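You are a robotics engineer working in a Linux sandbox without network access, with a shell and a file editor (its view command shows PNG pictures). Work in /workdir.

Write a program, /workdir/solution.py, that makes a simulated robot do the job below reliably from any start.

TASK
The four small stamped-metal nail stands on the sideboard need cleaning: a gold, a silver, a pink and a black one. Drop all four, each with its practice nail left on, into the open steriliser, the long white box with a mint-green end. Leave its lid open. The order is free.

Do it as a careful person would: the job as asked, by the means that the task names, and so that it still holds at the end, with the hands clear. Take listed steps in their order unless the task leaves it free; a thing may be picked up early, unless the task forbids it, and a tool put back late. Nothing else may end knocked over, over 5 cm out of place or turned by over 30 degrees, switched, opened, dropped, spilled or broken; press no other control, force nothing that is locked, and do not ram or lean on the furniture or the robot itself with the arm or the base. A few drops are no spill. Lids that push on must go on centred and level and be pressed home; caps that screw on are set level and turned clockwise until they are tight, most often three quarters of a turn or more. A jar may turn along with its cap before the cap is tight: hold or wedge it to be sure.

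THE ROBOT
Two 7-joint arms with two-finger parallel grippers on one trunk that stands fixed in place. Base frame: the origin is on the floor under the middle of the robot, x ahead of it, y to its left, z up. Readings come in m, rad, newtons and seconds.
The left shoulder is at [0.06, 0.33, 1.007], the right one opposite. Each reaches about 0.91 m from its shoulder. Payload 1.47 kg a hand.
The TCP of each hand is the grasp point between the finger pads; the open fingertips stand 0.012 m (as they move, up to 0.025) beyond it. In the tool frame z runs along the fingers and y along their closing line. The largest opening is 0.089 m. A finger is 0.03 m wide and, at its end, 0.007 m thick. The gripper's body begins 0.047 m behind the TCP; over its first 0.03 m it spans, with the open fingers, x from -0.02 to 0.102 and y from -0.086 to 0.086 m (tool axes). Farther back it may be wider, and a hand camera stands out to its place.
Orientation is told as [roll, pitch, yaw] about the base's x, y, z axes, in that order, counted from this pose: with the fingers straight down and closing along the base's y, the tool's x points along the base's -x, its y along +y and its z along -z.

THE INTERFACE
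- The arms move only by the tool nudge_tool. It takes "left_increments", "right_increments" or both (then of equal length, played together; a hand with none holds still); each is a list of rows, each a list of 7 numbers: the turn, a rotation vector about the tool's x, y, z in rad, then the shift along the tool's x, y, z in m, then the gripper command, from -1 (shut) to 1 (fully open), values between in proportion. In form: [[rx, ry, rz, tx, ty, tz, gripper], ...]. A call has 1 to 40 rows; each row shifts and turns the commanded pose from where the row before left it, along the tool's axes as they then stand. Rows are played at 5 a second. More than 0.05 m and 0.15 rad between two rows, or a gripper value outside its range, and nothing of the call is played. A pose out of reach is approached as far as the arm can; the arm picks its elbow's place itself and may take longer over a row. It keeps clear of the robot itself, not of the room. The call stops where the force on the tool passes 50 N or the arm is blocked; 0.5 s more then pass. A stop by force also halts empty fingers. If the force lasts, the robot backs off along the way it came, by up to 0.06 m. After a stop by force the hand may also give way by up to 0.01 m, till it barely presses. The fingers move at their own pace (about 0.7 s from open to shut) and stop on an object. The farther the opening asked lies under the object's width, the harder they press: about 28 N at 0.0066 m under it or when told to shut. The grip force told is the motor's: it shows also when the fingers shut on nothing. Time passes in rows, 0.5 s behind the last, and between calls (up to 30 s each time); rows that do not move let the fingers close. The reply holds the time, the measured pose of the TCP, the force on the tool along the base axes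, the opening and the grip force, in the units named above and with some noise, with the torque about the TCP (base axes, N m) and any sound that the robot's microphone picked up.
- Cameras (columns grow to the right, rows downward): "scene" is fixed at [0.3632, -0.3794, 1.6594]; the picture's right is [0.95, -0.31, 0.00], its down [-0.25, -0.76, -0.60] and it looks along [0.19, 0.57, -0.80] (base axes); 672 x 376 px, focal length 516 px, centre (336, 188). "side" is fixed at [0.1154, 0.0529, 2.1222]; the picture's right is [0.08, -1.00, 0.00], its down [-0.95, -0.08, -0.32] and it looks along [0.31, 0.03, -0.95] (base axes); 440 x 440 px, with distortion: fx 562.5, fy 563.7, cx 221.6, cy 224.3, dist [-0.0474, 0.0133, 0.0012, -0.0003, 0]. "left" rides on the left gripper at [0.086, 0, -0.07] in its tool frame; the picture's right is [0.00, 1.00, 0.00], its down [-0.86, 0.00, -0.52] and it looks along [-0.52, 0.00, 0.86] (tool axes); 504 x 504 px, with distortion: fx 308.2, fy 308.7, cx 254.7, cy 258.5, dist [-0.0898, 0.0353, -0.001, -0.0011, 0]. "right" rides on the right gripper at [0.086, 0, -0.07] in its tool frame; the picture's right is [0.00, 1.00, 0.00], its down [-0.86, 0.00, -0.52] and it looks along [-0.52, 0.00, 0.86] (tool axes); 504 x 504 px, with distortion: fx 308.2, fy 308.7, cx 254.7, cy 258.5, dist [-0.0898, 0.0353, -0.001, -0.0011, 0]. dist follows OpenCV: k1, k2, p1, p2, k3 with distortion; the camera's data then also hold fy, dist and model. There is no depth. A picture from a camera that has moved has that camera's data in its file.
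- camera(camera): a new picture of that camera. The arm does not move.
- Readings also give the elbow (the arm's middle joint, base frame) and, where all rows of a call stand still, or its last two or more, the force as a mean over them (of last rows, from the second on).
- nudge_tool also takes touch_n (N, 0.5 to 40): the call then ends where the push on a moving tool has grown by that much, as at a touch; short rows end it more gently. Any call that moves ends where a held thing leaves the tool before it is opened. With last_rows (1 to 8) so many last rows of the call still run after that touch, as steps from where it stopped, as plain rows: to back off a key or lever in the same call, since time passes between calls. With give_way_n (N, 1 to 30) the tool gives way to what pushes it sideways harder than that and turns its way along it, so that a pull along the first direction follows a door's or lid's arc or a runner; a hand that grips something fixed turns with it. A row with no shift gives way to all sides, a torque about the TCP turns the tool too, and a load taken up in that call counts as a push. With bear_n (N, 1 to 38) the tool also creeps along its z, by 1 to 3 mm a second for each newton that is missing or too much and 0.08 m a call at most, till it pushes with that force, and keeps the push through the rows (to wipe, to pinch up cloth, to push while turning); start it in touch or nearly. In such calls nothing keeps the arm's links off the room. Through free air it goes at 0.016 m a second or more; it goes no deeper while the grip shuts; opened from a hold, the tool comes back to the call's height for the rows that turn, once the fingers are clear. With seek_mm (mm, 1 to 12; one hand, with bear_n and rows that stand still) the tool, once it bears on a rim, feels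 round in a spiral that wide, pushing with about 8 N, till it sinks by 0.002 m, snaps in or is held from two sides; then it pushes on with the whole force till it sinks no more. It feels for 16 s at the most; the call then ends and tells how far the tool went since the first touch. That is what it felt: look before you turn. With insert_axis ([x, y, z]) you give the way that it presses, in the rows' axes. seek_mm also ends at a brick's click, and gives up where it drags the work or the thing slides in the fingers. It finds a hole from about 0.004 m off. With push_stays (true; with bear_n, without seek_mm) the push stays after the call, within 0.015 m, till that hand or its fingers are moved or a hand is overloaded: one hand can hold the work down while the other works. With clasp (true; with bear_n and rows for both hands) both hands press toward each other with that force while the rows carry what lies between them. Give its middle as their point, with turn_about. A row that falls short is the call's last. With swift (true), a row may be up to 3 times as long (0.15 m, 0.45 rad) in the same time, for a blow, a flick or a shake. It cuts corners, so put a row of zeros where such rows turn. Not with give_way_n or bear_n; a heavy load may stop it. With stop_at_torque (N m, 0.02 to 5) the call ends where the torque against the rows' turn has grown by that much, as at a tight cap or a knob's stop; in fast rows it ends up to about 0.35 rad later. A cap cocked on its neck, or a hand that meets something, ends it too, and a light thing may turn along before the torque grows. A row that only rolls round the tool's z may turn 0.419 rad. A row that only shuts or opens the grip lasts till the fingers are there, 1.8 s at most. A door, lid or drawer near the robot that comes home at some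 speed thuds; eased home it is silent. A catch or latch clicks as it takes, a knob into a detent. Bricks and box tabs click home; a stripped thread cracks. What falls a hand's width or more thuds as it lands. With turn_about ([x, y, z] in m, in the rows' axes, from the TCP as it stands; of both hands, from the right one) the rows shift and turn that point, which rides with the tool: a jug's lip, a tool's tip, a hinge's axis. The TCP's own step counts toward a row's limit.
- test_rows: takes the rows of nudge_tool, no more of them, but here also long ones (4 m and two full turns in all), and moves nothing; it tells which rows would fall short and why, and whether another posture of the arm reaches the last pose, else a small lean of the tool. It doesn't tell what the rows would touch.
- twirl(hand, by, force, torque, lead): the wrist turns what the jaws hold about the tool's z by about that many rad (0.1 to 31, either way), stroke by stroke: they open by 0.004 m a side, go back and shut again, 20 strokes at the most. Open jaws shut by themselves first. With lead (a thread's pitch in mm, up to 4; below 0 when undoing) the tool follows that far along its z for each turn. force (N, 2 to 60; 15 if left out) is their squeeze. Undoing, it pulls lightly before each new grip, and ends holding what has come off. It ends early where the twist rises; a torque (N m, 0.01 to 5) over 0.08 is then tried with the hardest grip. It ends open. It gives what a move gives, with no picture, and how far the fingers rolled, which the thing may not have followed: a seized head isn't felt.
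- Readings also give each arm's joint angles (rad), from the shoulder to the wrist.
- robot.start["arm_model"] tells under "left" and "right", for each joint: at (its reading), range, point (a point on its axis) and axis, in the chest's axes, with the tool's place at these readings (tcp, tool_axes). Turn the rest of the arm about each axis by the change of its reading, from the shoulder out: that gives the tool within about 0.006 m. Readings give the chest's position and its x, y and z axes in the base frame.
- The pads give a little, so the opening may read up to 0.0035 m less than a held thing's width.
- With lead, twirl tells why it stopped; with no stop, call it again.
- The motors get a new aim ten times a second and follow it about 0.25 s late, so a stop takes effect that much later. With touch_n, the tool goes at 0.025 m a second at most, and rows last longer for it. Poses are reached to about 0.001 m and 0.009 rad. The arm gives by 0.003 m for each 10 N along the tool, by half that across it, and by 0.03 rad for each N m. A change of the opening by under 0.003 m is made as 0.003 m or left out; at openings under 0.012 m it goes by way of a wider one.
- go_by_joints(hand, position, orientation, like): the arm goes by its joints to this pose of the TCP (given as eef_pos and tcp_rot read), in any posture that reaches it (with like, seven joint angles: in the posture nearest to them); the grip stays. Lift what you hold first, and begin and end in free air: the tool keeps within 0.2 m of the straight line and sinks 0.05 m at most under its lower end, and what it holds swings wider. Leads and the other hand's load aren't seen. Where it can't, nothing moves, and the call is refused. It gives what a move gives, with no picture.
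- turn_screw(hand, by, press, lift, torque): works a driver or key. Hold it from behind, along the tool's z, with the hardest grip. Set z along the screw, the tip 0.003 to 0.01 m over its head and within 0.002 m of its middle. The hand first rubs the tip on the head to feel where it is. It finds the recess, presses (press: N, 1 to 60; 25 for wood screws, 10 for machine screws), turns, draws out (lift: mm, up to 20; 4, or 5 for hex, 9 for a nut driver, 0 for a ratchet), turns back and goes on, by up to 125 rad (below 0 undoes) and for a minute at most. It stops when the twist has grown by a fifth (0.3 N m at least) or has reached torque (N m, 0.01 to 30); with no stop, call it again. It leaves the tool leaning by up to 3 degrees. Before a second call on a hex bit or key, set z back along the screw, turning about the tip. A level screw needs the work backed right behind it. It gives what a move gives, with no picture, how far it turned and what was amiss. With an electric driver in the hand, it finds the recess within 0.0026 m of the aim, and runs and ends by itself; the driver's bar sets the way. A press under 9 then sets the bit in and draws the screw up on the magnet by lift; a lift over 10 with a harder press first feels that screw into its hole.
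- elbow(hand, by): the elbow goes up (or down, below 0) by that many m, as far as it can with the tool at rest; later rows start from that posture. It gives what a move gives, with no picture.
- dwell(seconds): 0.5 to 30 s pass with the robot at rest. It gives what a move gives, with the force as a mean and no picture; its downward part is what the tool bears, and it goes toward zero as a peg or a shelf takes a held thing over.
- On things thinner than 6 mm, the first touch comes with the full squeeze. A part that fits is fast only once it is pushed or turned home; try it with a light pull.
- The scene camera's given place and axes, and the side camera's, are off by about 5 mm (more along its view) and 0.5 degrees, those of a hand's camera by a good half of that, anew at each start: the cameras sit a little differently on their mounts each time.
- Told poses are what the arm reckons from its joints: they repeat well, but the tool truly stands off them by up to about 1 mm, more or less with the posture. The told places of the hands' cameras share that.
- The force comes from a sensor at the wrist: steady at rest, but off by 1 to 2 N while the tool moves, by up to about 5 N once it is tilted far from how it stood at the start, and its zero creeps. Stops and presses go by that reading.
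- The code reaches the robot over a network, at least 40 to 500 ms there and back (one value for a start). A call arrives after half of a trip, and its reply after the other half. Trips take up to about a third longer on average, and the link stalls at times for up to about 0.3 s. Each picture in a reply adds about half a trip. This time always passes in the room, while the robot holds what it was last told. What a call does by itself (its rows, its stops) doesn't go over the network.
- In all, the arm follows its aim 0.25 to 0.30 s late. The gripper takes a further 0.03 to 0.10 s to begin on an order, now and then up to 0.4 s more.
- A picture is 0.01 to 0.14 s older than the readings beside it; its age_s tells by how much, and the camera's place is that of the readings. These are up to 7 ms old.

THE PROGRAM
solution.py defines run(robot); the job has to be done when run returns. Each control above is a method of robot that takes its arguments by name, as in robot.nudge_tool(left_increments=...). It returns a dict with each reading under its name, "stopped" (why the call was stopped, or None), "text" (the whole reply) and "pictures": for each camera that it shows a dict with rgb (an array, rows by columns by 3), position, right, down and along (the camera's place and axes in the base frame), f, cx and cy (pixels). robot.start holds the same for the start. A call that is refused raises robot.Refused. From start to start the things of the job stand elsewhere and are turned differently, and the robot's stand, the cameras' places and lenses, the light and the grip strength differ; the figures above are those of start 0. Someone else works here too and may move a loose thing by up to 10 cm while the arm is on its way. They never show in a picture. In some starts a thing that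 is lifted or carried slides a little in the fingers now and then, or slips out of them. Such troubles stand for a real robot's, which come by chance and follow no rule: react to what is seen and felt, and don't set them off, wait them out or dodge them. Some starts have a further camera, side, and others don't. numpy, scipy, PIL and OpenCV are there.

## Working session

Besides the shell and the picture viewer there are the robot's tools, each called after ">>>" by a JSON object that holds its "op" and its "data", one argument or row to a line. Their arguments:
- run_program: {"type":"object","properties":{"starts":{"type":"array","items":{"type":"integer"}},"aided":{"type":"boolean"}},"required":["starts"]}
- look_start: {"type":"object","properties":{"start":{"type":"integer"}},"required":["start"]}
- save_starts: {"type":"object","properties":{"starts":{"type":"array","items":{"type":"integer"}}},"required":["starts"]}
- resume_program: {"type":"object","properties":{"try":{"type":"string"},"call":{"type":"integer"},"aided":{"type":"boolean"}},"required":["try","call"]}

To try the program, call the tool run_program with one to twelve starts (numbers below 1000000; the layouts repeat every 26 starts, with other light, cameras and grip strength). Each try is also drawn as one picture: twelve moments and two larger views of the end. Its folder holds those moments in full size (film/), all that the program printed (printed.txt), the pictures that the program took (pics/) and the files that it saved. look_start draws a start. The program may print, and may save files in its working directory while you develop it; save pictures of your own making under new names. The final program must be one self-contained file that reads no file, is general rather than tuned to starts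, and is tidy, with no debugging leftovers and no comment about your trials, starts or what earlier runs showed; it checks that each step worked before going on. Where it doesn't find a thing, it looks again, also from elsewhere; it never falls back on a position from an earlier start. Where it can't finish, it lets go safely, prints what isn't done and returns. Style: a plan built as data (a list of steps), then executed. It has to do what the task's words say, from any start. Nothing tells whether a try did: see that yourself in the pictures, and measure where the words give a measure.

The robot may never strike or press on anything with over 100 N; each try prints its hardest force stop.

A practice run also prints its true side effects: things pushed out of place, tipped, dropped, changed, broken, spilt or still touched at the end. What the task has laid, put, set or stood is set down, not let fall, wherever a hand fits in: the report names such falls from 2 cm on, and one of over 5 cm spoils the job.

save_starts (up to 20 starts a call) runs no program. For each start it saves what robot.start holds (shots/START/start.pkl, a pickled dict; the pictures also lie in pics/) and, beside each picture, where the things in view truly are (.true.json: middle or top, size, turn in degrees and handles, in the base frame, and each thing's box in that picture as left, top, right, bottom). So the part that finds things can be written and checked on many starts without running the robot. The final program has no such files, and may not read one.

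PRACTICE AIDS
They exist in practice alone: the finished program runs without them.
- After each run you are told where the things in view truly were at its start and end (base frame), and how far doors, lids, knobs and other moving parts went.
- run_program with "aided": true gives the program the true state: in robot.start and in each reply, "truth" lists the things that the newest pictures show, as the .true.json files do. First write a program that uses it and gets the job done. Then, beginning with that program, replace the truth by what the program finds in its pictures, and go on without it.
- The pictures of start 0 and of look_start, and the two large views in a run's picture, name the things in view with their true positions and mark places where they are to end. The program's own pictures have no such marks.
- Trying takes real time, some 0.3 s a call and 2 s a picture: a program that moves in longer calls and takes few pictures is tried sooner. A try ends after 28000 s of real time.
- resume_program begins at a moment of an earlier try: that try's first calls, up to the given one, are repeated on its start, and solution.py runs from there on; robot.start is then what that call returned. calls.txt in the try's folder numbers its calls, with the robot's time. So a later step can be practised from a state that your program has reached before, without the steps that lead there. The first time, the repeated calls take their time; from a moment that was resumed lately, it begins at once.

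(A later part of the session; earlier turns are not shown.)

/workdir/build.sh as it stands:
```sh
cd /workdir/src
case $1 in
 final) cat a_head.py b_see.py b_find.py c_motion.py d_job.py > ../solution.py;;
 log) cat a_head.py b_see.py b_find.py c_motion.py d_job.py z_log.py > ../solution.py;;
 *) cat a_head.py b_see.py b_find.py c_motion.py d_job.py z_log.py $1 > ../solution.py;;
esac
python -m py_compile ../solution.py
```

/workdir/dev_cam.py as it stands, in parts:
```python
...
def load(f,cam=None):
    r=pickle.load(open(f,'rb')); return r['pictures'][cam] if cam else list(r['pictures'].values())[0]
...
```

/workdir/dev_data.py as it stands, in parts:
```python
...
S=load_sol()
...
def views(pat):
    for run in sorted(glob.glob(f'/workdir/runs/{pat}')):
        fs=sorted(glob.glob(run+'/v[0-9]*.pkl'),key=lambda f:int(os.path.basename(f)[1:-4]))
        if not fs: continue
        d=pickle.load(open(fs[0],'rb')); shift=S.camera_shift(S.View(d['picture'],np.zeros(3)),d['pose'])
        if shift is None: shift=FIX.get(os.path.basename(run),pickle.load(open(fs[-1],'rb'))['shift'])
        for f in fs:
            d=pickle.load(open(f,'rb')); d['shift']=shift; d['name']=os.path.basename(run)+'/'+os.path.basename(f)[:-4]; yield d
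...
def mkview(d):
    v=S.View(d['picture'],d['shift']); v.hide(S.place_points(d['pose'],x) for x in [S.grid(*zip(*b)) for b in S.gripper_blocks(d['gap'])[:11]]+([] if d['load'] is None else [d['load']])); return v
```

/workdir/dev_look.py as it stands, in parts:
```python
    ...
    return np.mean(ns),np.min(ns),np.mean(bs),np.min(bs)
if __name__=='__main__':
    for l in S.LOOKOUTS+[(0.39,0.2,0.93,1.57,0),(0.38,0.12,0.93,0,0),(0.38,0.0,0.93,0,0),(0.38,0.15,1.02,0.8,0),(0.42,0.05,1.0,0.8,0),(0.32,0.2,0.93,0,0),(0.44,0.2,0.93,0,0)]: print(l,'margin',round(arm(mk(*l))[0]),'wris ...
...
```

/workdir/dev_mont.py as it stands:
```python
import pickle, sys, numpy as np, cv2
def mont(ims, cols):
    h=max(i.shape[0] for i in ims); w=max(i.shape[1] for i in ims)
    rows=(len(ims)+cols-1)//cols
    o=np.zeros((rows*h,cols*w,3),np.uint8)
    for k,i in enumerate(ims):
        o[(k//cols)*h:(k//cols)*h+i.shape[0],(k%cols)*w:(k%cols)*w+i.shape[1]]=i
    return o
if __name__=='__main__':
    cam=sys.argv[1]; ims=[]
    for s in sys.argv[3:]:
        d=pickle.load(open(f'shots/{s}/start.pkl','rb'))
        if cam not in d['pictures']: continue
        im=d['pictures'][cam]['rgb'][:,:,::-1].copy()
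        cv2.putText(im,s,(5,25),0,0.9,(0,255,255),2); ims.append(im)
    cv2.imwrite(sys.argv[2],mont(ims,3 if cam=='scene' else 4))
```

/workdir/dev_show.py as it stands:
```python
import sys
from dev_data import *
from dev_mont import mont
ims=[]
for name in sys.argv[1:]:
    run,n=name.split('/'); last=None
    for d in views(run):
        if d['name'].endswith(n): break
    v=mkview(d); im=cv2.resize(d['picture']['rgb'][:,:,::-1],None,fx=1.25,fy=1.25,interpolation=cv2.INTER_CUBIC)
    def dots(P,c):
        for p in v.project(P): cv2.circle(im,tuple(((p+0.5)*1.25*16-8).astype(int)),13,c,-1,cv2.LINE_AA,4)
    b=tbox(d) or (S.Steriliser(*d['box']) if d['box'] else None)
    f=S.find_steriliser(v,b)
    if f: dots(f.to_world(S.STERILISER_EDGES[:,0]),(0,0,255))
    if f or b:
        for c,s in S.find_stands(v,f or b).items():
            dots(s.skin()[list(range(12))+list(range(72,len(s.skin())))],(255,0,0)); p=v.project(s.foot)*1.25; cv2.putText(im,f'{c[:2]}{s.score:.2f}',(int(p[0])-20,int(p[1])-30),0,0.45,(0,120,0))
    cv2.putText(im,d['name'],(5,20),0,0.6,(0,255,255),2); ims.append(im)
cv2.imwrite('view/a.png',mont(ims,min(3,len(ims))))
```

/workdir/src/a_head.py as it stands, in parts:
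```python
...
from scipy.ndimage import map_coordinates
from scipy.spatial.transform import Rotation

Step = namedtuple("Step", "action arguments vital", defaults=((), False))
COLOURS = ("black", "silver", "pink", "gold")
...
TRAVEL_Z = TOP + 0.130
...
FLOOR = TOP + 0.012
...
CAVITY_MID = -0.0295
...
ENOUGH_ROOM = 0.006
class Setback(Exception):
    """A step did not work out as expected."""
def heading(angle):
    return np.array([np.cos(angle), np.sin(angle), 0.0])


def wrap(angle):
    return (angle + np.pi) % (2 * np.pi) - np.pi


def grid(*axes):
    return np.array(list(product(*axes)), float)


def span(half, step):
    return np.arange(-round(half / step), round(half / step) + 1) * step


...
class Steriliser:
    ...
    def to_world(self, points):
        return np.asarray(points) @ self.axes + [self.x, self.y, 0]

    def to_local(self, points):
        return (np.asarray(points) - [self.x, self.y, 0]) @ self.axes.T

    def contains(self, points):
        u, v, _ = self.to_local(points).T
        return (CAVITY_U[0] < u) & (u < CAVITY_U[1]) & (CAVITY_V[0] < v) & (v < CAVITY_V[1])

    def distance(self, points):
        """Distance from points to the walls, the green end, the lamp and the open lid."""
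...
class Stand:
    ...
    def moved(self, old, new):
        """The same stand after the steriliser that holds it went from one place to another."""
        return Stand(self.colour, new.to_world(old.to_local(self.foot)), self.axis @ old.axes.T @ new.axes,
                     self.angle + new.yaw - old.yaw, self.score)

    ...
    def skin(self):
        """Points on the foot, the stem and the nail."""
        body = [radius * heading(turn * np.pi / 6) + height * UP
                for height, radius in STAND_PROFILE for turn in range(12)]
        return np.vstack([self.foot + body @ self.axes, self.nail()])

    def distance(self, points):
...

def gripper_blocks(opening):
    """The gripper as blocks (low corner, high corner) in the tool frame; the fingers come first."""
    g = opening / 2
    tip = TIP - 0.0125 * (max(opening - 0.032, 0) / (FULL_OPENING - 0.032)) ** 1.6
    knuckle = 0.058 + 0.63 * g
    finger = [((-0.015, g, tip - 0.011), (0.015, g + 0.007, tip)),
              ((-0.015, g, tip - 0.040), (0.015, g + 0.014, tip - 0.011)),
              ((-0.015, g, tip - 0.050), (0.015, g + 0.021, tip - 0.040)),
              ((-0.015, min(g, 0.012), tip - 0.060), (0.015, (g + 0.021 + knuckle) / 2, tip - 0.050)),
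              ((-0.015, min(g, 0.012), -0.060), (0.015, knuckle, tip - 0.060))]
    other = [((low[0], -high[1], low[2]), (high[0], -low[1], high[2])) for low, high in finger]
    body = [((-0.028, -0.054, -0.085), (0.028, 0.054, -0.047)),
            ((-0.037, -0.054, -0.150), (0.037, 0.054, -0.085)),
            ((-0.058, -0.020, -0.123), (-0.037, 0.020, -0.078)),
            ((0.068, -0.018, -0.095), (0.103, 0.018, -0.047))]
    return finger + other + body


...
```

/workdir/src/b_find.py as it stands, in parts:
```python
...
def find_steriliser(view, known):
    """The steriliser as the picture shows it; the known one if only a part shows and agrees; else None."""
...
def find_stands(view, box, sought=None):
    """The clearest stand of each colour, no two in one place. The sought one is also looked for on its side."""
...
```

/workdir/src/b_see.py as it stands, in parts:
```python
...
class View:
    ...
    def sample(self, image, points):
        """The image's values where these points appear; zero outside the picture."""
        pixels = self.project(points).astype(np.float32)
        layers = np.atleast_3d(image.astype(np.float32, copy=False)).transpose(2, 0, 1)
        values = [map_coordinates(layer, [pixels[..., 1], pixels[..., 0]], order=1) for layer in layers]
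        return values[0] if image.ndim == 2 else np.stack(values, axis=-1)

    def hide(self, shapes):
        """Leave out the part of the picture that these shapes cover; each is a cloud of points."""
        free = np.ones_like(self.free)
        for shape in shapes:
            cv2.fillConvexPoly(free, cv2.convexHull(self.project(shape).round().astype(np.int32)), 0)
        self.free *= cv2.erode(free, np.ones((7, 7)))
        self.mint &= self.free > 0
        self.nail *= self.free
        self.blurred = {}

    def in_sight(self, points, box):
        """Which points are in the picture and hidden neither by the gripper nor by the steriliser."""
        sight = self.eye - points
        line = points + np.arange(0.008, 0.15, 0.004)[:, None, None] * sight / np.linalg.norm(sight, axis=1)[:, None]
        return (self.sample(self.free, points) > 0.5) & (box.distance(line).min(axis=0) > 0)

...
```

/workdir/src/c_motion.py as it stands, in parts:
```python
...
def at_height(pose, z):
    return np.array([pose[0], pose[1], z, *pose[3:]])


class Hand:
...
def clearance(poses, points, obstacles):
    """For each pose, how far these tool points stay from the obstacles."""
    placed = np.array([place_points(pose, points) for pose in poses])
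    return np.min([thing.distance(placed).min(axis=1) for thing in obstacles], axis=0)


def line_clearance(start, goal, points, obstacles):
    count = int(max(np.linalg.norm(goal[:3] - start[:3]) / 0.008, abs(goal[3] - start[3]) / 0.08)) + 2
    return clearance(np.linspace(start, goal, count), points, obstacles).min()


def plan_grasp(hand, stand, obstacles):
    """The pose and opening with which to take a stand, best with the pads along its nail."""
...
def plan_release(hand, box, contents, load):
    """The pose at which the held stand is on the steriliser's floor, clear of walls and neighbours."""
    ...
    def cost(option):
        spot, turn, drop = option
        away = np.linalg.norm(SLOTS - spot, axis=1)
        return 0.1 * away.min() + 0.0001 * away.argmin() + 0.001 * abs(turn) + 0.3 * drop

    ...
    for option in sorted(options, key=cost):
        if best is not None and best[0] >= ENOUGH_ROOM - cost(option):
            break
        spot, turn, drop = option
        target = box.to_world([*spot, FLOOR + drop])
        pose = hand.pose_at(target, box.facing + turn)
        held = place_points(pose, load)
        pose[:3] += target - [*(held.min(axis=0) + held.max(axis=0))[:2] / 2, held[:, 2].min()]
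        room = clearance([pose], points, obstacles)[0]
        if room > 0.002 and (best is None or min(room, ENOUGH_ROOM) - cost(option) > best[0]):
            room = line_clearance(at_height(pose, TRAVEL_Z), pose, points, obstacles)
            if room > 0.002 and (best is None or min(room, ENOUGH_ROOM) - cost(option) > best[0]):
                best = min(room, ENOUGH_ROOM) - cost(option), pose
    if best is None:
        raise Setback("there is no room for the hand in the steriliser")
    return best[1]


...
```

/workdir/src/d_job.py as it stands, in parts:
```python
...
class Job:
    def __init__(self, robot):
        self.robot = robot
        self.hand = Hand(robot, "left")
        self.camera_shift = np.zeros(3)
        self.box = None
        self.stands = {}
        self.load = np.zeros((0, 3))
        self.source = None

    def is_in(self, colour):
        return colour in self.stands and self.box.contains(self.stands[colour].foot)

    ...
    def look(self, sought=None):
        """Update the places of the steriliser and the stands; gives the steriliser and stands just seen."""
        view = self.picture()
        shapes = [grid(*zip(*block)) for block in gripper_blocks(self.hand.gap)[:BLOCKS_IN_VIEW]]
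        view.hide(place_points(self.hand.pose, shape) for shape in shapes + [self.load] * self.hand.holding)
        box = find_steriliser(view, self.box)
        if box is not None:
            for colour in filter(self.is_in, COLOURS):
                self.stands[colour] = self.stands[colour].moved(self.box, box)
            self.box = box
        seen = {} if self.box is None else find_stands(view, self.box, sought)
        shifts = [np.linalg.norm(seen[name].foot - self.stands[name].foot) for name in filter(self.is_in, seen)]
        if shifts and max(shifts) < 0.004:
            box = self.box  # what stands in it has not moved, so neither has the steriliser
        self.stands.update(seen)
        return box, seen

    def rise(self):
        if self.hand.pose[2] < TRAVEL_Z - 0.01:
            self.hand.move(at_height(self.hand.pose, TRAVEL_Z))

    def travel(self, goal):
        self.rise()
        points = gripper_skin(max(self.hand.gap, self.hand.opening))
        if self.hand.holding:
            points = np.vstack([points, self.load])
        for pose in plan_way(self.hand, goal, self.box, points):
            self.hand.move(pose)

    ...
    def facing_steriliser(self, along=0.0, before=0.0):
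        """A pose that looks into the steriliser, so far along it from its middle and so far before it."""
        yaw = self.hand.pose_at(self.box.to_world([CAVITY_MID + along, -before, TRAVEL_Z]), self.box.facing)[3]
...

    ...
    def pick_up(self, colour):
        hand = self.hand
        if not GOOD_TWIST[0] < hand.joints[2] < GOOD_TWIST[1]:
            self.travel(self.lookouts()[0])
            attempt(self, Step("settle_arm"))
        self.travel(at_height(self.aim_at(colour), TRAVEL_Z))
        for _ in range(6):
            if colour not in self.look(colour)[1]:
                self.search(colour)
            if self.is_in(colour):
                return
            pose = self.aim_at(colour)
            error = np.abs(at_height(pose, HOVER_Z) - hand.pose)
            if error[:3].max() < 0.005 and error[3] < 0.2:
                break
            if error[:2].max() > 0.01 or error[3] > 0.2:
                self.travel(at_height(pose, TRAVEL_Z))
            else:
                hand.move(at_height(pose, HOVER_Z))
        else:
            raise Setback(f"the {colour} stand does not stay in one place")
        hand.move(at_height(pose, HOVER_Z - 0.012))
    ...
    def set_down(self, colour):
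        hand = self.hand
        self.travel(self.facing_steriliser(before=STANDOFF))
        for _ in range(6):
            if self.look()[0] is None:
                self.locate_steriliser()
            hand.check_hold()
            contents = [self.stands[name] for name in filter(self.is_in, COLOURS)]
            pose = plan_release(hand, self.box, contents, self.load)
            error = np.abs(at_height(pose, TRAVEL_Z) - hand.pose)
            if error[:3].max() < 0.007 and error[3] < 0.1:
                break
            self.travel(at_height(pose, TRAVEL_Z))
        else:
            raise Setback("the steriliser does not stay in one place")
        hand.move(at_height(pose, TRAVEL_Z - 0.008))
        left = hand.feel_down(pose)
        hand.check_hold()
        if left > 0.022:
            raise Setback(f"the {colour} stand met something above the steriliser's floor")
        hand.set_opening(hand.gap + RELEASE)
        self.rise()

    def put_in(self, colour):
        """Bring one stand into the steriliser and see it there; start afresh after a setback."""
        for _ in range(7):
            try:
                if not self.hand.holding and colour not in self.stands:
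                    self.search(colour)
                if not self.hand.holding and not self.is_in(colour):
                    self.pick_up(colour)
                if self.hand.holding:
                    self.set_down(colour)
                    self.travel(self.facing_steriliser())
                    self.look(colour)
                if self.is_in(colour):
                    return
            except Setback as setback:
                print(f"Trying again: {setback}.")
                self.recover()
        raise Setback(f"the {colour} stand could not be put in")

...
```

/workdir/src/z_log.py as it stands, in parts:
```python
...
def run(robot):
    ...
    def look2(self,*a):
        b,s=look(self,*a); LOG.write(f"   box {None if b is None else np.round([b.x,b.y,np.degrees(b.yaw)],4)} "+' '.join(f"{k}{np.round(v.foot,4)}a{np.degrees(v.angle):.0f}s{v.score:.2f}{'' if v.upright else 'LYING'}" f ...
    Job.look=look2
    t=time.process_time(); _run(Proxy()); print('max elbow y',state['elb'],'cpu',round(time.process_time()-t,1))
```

View /workdir/view/a.png

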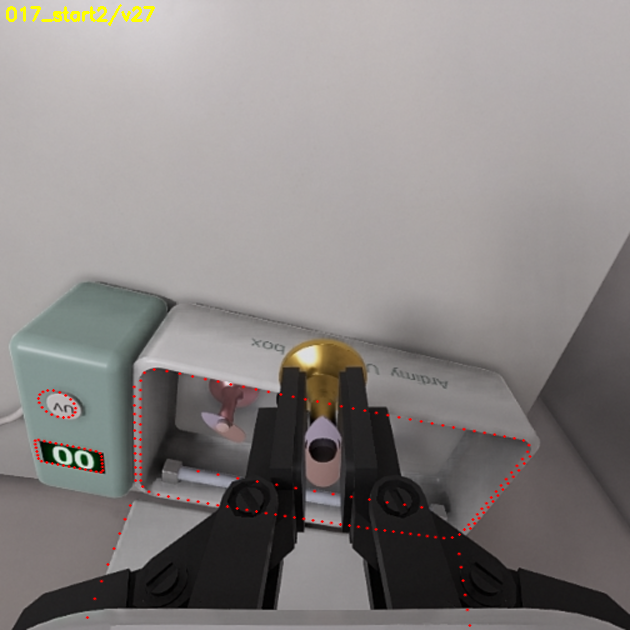

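```bash
cd /workdir && export OMP_NUM_THREADS=1 && cat > dev_cl.py <<'E'
import sys,collections
from dev_data import *
from multiprocessing import Pool
cv2.setNumThreads(1)
SP=S.grid(S.CAVITY_MID+S.span(0.084,0.002),S.span(0.032,0.002),[S.FLOOR+0.008])
def sight(v,points,box,margin):
    s=v.eye-points
    line=points+np.arange(0.008,0.15,0.004)[:,None,None]*s/np.linalg.norm(s,axis=1)[:,None]
    return (v.sample(cv2.erode(v.free,np.ones((7,7))),points)>0.5)&(box.distance(line).min(axis=0)>margin)
def one(d):
    if d['box'] is None: return None
    b=S.Steriliser(*d['box'])
    if not b.contains(d['pose'][:3]): return None
    v=mkview(d); b=S.find_steriliser(v,b) or b
    st=S.find_stands(v,b); v.hide(s.skin() for s in st.values())
    P=b.to_world(SP); ok=sight(v,P,b,0.005)
    e=cv2.GaussianBlur(np.abs(v.edges).astype(np.float32),(0,0),1.0)
    col=(v.nail>0.6)|v.metal['pink']|v.metal['gold']
    col=cv2.erode(col.astype(np.uint8),np.ones((3,3)))
    ev=v.sample(e,P)*ok; cv=v.sample(col,P)*ok
    return d['name'],len(st),int(ok.sum()),[int((ev>t).sum()) for t in (0.2,0.25,0.3,0.35)],int((cv>0.5).sum()),[t['name'].split()[0] for t in d['truth'] if t['name'].endswith('stand') and t['tilt']>20 and b.contains(np.array(t['centre']))]
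R=[r for r in Pool(2).map(one,[d for pat in sys.argv[1:] for d in views(pat)]) if r]
print(len(R),'views; with any:',[sum(r[3][i]>0 for r in R if not r[5]) for i in range(4)],sum(r[4]>0 for r in R if not r[5]))
for r in R:
    if (r[3][2]>3 or r[4]>3 or r[5]) and not (r[0].startswith('017_start0') and int(r[0].split('v')[-1])>30): print(*r)
E
time python dev_cl.py '01[34567]*' '008*' | head -70
```

```text
292 views; with any: [172, 68, 28, 15] 18
013_start35/v09 0 2284 [28, 18, 13, 10] 17 []
013_start38/v24 2 1902 [41, 27, 25, 13] 46 []
013_start39/v06 0 2214 [23, 9, 5, 4] 7 []
013_start42/v06 0 2270 [37, 17, 7, 0] 0 []
013_start42/v22 3 840 [75, 44, 24, 18] 0 []
013_start44/v16 2 1415 [52, 35, 24, 20] 0 []
015_start34/v05 0 2567 [101, 74, 51, 34] 19 ['silver']
015_start34/v06 0 2596 [170, 109, 77, 55] 30 ['silver']
015_start34/v07 0 2573 [201, 142, 97, 65] 13 ['silver']
015_start34/v12 0 2278 [144, 98, 64, 44] 22 ['silver']
015_start34/v13 1 2162 [166, 105, 71, 50] 20 ['silver']
015_start34/v14 1 2162 [146, 101, 70, 52] 23 ['silver']
015_start34/v18 0 1381 [161, 134, 106, 81] 33 ['silver']
015_start34/v19 2 1708 [142, 94, 73, 59] 24 ['silver']
015_start34/v20 2 1704 [113, 84, 62, 48] 19 ['silver']
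015_start34/v25 2 1540 [153, 108, 78, 55] 43 ['gold', 'silver']
015_start34/v26 3 1369 [159, 94, 64, 40] 18 ['silver']
015_start34/v27 3 1389 [95, 73, 54, 38] 22 ['silver']
015_start34/v28 3 1386 [114, 74, 53, 36] 22 ['silver']
016_start28/v06 0 2306 [37, 33, 27, 20] 6 []
016_start37/v21 3 1586 [27, 21, 11, 7] 17 []
016_start37/v23 3 924 [32, 25, 21, 17] 31 []
016_start37/v24 3 687 [36, 29, 24, 15] 28 []
016_start45/v17 1 1208 [78, 61, 46, 33] 60 []
016_start45/v22 2 1672 [20, 17, 13, 8] 0 []
017_start0/v19 1 1378 [90, 62, 37, 24] 175 ['pink']
017_start0/v21 2 1634 [30, 25, 19, 12] 69 ['pink']
017_start0/v22 2 1563 [40, 24, 15, 10] 85 ['pink']
017_start0/v23 2 1592 [34, 22, 15, 8] 44 ['pink']
017_start0/v30 2 1628 [26, 23, 17, 13] 62 ['pink']
017_start1/v27 3 1018 [0, 0, 0, 0] 6 []
017_start2/v23 0 1397 [137, 101, 70, 47] 41 []
real	1m25.487s
user	2m27.067s
sys	0m7.616s
```

```bash
cd /workdir && export OMP_NUM_THREADS=1 && sed -i "s/if d\['box'\] is None: return None/if d['box'] is None or d['load'] is not None: return None/; s/(r\[3\]\[2\]>3 or r\[4\]>3 or r\[5\])/(r[3][2]>0 or r[4]>0) and not r[5]/" dev_cl.py && python dev_cl.py '01[34567]*' '00[78]*' | head -40; python dev_show.py 013_start35/v09 016_start37/v23 013_start42/v22
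```

```text
208 views; with any: [100, 30, 7, 1] 0
013_start42/v07 1 2092 [28, 6, 1, 0] 0 []
013_start42/v12 2 1653 [20, 4, 2, 0] 0 []
013_start42/v17 3 1145 [33, 6, 2, 1] 0 []
014_start44/v12 2 1637 [6, 3, 2, 0] 0 []
017_start3/v23 3 1253 [28, 13, 2, 0] 0 []
007_start11/v12 2 1633 [24, 4, 1, 0] 0 []
007_start11/v22 4 711 [10, 3, 1, 0] 0 []
```

View /workdir/view/a.png

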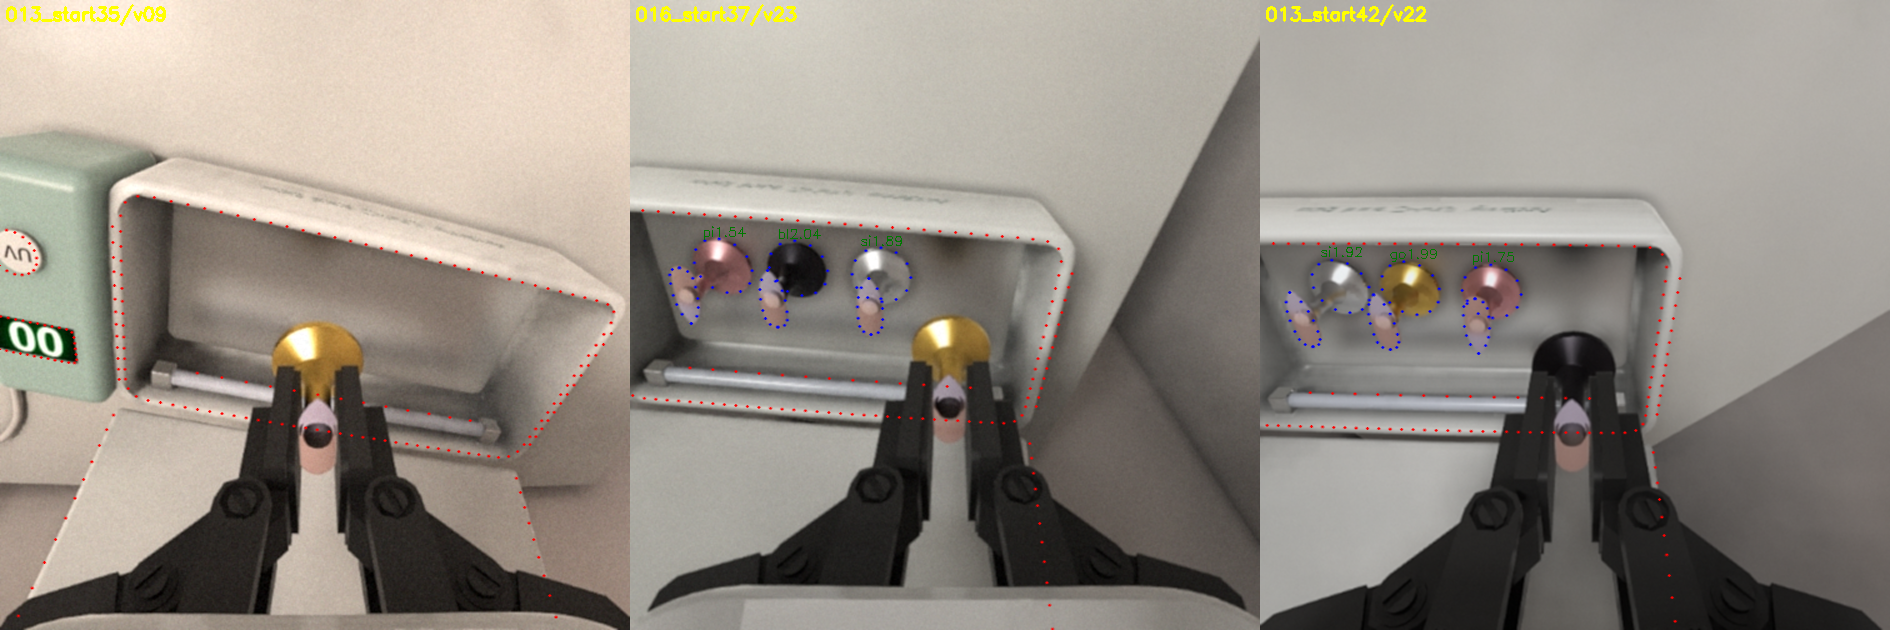

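```bash
cd /workdir && export OMP_NUM_THREADS=1 && python - <<'E'
def sub(p,old,new):
    s=open(p).read(); assert s.count(old)==1,(p,old); open(p,'w').write(s.replace(old,new))
sub('src/a_head.py','from scipy.spatial.transform import Rotation\n','from scipy.spatial import cKDTree\nfrom scipy.spatial.transform import Rotation\n')
sub('src/a_head.py','def gripper_blocks(opening):','''class Clutter:
    """Something on the steriliser's floor, over these spots, that was not made out as a stand."""

    def __init__(self, spots):
        self.spots = cKDTree(spots[:, :2])

    def distance(self, points):
        return np.maximum(self.spots.query(points[..., :2])[0] - 0.005, points[..., 2] - FLOOR - 0.038)


def gripper_blocks(opening):''')
sub('src/b_see.py','''    def in_sight(self, points, box):''','''    def in_sight(self, points, box, margin=0.0):''')
sub('src/b_see.py','''(box.distance(line).min(axis=0) > 0)''','''(box.distance(line).min(axis=0) > margin)''')
sub('src/b_see.py','''    def hide(self, shapes):''','''    def hide(self, shapes, margin=3):''')
sub('src/b_see.py','''cv2.erode(free, np.ones((7, 7)))''','''cv2.erode(free, np.ones((2 * margin + 1,) * 2))''')
s=open('src/b_find.py').read().rstrip('\n')+'''


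FLOOR_SPOTS = grid(CAVITY_MID + span(0.084, 0.002), span(0.032, 0.002), [FLOOR + 0.008])


def floor_clutter(view, box, stands):
    """Which spots of the steriliser's floor are in sight, and which show something other than these stands."""
    view.hide(stand.skin() for stand in stands)
    view.free = cv2.erode(view.free, np.ones((7, 7)))
    spots = box.to_world(FLOOR_SPOTS)
    edges = cv2.GaussianBlur(np.abs(view.edges), (0, 0), 1.0)
    coloured = ((view.nail > 0.6) | view.metal["pink"] | view.metal["gold"]).astype(np.uint8)
    busy = (view.sample(edges, spots) > 0.33) | (view.sample(cv2.erode(coloured, np.ones((3, 3))), spots) > 0.5)
    return view.in_sight(spots, box, margin=0.005), busy


'''
open('src/b_find.py','w').write(s)
sub('src/b_see.py','''    def hide(self, shapes, margin=3):''','''    def hide(self, shapes):''')
sub('src/b_see.py','''cv2.erode(free, np.ones((2 * margin + 1,) * 2))''','''cv2.erode(free, np.ones((7, 7)))''')
sub('src/d_job.py','''        self.load = np.zeros((0, 3))
''','''        self.clutter = np.zeros(len(FLOOR_SPOTS), bool)
        self.load = np.zeros((0, 3))
''')
sub('src/d_job.py','''        self.stands.update(seen)
        return box, seen
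''','''        self.stands.update(seen)
        if box is not None and box.contains(self.hand.pose[:3]) and not self.hand.holding:
            in_sight, busy = floor_clutter(view, box, seen.values())
            self.clutter[in_sight] = busy[in_sight]
        return box, seen

    def contents(self):
        """What the hand has to keep clear of in the steriliser."""
        stands = [self.stands[colour] for colour in filter(self.is_in, COLOURS)]
        return stands + [Clutter(self.box.to_world(FLOOR_SPOTS[self.clutter]))] if self.clutter.sum() > 5 else stands
''')
sub('src/d_job.py','''            contents = [self.stands[name] for name in filter(self.is_in, COLOURS)]
            pose = plan_release(hand, self.box, contents, self.load)
''','''            pose = plan_release(hand, self.box, self.contents(), self.load)
''')
sub('src/d_job.py','''        for _ in range(7):
            try:
''','''        if self.is_in(colour):
            return
        for _ in range(5):
            try:
''')
sub('src/d_job.py','''                    self.set_down(colour)
                    self.travel(self.facing_steriliser())
                    self.look(colour)
''','''                    self.set_down(colour)
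                self.travel(self.facing_steriliser())
                self.look(colour)
''')
sub('src/c_motion.py','''        room = clearance([pose], points, obstacles)[0]
''','''        room = clearance([pose], points, obstacles)[0]
        if drop and contents:
            room = min(room, clearance([at_height(pose, pose[2] - drop)], load, contents)[0])
''')
sub('src/z_log.py',"""for k,v in s.items())+'\\n')""","""for k,v in s.items())+f' clutter {self.clutter.sum()}\\n')""")
E
grep -n "def plan_release" -A34 src/c_motion.py | tail -16; sed -n 60,75p runs/017_start0/calls.txt
```

```text
194-        held = place_points(pose, load)
195-        pose[:3] += target - [*(held.min(axis=0) + held.max(axis=0))[:2] / 2, held[:, 2].min()]
196-        room = clearance([pose], points, obstacles)[0]
197-        if drop and contents:
198-            room = min(room, clearance([at_height(pose, pose[2] - drop)], load, contents)[0])
199-        if room > 0.002 and (best is None or min(room, ENOUGH_ROOM) - cost(option) > best[0]):
200-            room = line_clearance(at_height(pose, TRAVEL_Z), pose, points, obstacles)
201-            if room > 0.002 and (best is None or min(room, ENOUGH_ROOM) - cost(option) > best[0]):
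202-                best = min(room, ENOUGH_ROOM) - cost(option), pose
203-    if best is None:
204-        raise Setback("there is no room for the hand in the steriliser")
205-    return best[1]
206-
207-
208-def plan_way(hand, goal, box, points):
209-    """Poses that lead to the goal around the lid; the hand is high only in front of the shelf."""
60 113.1 s camera
61 115.3 s nudge_tool
62 115.5 s camera
63 117.9 s nudge_tool
64 118.1 s camera
65 120.2 s nudge_tool
66 122.8 s nudge_tool
67 124.8 s nudge_tool
68 126.9 s nudge_tool
69 129.5 s nudge_tool
70 129.8 s camera
71 132.1 s nudge_tool
72 133.5 s nudge_tool
73 134.9 s nudge_tool
74 136.6 s nudge_tool
75 136.8 s camera
```

```bash
cd /workdir && python - <<'E'
p='src/c_motion.py'; s=open(p).read()
old=s[s.index("        room = clearance([pose], points, obstacles)[0]\n        if drop"):s.index('    if best is None:\n        raise Setback("there is no room for the hand in')]
new='''        room = min(ENOUGH_ROOM, clearance([pose], points, obstacles)[0])
        if drop and contents:
            room = min(room, clearance([at_height(pose, pose[2] - drop)], load, contents)[0])
        if room > 0.002 and (best is None or room - cost(option) > best[0]):
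            room = min(room, line_clearance(at_height(pose, TRAVEL_Z), pose, points, obstacles))
            if room > 0.002 and (best is None or room - cost(option) > best[0]):
                best = room - cost(option), pose
'''
open(p,'w').write(s.replace(old,new))
E
cat > src/y_p9.py <<'E'

def tipped_stands(*a): return []
PLAN=[s for s in PLAN[:5]]+[Step('take_stock'),Step('put_in',('gold',)),Step('withdraw')]
E
sh build.sh y_p9.py && echo ok
```

```text
ok
```

>>> {"op": "resume_program", "data": {
  "try": "017_start0",
  "call": 74,
  "aided": true
}}

```text
start 0: the program ran to its end; ended at 204 s after 36 calls; force stops 0; side effects: none; picture: runs/018_start0/film.png
truly, at the start (base frame, m): gold nail stand middle [0.49, -0.03, 0.818], turned -90.0 degrees; tool steriliser middle [0.677, 0.038, 0.834], turned -50.0 degrees; silver nail stand middle [0.49, 0.16, 0.818], turned -90.0 degrees; black nail stand middle [0.49, 0.25, 0.818], turned -90.0 degrees; pink nail stand middle [0.48, 0.07, 0.818], turned 0.0 degrees; practice nail middle [0.49, 0.25, 0.836], turned -90.0 degrees; practice nail middle [0.49, -0.03, 0.836], turned -90.0 degrees; disinfectant spray trigger middle [0.55, -0.319, 0.98], turned to -0.0 degrees (shut 0.0, open 20.0); practice nail middle [0.49, 0.16, 0.836], turned -90.0 degrees; practice nail middle [0.48, 0.07, 0.836], turned 0.0 degrees; plum polish bottle middle [0.7, 0.31, 1.334], turned -104.0 degrees; disinfectant spray middle [0.55, -0.35, 0.912], turned -90.0 degrees; coral polish bottle middle [0.708, 0.242, 1.334], turned -95.0 degrees; plum brush cap middle [0.7, 0.31, 1.349], turned -104.0 degrees; coral brush cap middle [0.708, 0.242, 1.349], turned -95.0 degrees; ash polish bottle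 middle [0.7, -0.098, 1.334], turned -86.0 degrees
truly, at the end (base frame, m): gold nail stand middle [0.613, 0.101, 0.83], turned -140.0 degrees; tool steriliser middle [0.677, 0.038, 0.834], turned -50.0 degrees; silver nail stand middle [0.666, 0.038, 0.83], turned -140.0 degrees; black nail stand middle [0.695, 0.005, 0.83], turned -140.0 degrees; pink nail stand middle [0.646, 0.049, 0.823], turned 162.0 degrees; disinfectant spray trigger middle [0.55, -0.319, 0.98], turned to -0.0 degrees (shut 0.0, open 20.0); ash polish bottle middle [0.7, -0.098, 1.334], turned -86.0 degrees; cocoa polish bottle middle [0.716, -0.03, 1.334], turned -95.0 degrees; practice nail middle [0.613, 0.101, 0.848], turned -140.0 degrees; lemon polish bottle middle [0.708, 0.038, 1.334], turned -104.0 degrees; sand polish bottle middle [0.708, -0.166, 1.334], turned -77.0 degrees; ash brush cap middle [0.7, -0.098, 1.349], turned -86.0 degrees; practice nail middle [0.666, 0.038, 0.848], turned -140.0 degrees; sky polish bottle middle [0.7, 0.106, 1.334], turned -77.0 degrees; disinfectant spray middle [0.55, -0.35, 0.912], turned -90.0 degrees; cocoa brush cap middle [0.716, -0.03, 1.349], turned -95.0 degrees
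truly, parts that move: disinfectant spray trigger turns from 0 (shut) to 20 (open) degrees: -0 at the start, -0 to -0 on the way, -0 at the end; steriliser lid turns from 0 (shut) to 105 (open) degrees: 105 at the start, 105 to 105 on the way, 105 at the end; steriliser start button slides from 0 (shut) to 2 (open) mm: -0 at the start, -0 to -0 on the way, -0 at the end; left sideboard door turns from 0 (shut) to 108 (open) degrees: 0 at the start, 0 to 0 on the way, 0 at the end; top sideboard drawer slides from 0 (shut) to 308 (open) mm: 0 at the start, 0 to 0 on the way, 0 at the end
Not done: the pink stand was not seen in the steriliser with its nail on.
max elbow y 0.29 cpu 5.1
```

```bash
cd /workdir && export OMP_NUM_THREADS=1 && ls shots/0 shots/0/pics | head -20 && cat > dev_gr.py <<'E'
import sys,json,collections
from dev_data import *
from multiprocessing import Pool
class R: pass
def scene(k):
    st=pickle.load(open(f'shots/{k}/start.pkl','rb')); T={}
    for f in glob.glob(f'shots/{k}/**/*.true.json',recursive=True):
        j=json.load(open(f)); j=j if isinstance(j,list) else j.get('things',j)
        for t in j: T[t['name']]=t
    r=R(); r.start=st; h=S.Hand(r,'left')
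    if 'tool steriliser' not in T or sum(n.endswith('nail stand') for n in T)<4: return None
    b=T['tool steriliser']; box=S.Steriliser(*b['centre'][:2],np.radians(b['yaw']))
    return h,box,{n.split()[0]:S.Stand(n.split()[0],np.array([*t['centre'][:2],S.TOP]),S.UP,np.radians(t['yaw'])) for n,t in T.items() if n.endswith('nail stand')}
def one(k):
    sc=scene(k); out=[]
    if sc is None: return out
    h,box,st=sc; rng=np.random.default_rng(k); x0=st['gold'].foot[0]
    for c in S.COLOURS:
        n=0
        while n<8:
            a=rng.uniform(0,6.28); p=st[c].foot+rng.uniform(0.04,0.1)*S.heading(a)
            m=S.Stand(c,p,S.UP,st[c].angle+rng.uniform(-0.6,0.6)); others=[s for k2,s in st.items() if S.COLOURS.index(k2)>S.COLOURS.index(c)]
            d=box.distance(m.skin()).min(); do=min([np.linalg.norm(o.foot-p) for o in others]+[1])
            if p[0]<x0-0.03 or d<0.003 or box.contains(p) or do<0.035: continue
            n+=1
            try: S.plan_grasp(h,m,[box,*others]); ok=True
            except S.Setback: ok=False
            out.append((ok,k,c,round(d,3),round(do,3),round(np.degrees(S.wrap(m.angle-box.yaw))),box.to_local(p)[:2].round(3)))
    return out
if __name__=='__main__':
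    Rr=[x for r in Pool(2).map(one,range(20)) for x in r]
    print(len(Rr),sum(not r[0] for r in Rr))
    for r in Rr:
        if not r[0]: print(*r[1:])
E
time python dev_gr.py | head -50
```

```text
shots/0:
pics
start.pkl

shots/0/pics:
000_left.json
000_left.png
000_left.true.json
000_right.json
000_right.png
000_right.true.json
000_scene.json
000_scene.png
000_scene.true.json
000_side.json
000_side.png
000_side.true.json
640 8
16 black 0.016 0.135 -57 [-0.17   0.018]
18 silver 0.063 0.114 -82 [-0.104  0.137]
18 pink 0.056 0.155 -41 [-0.132  0.127]
18 pink 0.014 0.116 -19 [-0.14   0.085]
18 pink 0.023 0.103 -34 [-0.162  0.084]
18 pink 0.049 0.139 27 [-0.149  0.118]
18 gold 0.012 1 -86 [-0.159  0.072]
18 gold 0.02 1 -108 [-0.173  0.058]
real	0m57.901s
user	1m39.154s
sys	0m5.576s
```

```bash
cd /workdir && cat > src/y_p10.py <<'E'

_plain=_run
def _run(robot):
    rng=np.random.default_rng(int(robot.start['left_eef_pos'][0]*1e4)+3)
    pick,setd=Job.pick_up,Job.set_down; done=set()
    def pick2(self,c):
        if c not in done:
            done.add(c); s=self.stands[c]
            for _ in range(50):
                d=rng.uniform(0.06,0.1)*heading(rng.uniform(0,6.28)); m=Stand(c,s.foot+d,s.axis,s.angle+rng.uniform(-0.5,0.5))
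                if self.box.distance(m.skin()).min()>0.02 and not self.box.contains(m.foot) and m.foot[0]>s.foot[0]-0.04 and m.foot[1]<s.foot[1]+0.07: break
            self.stands[c]=m; print('shift',c,d.round(3))
        pick(self,c)
    def set2(self,c):
        if ('b',c) not in done:
            done.add(('b',c)); d=rng.uniform(0.06,0.1)*heading(rng.uniform(0,6.28)); old=self.box
            new=Steriliser(old.x+d[0],old.y+d[1],old.yaw+rng.uniform(-0.3,0.3)); print('shift box',d.round(3))
            for k in list(filter(self.is_in,COLOURS)): self.stands[k]=self.stands[k].moved(old,new)
            self.box=new
        setd(self,c)
    Job.pick_up,Job.set_down=pick2,set2
    _plain(robot)
E
sh build.sh y_p10.py && echo ok
```

```text
ok
```

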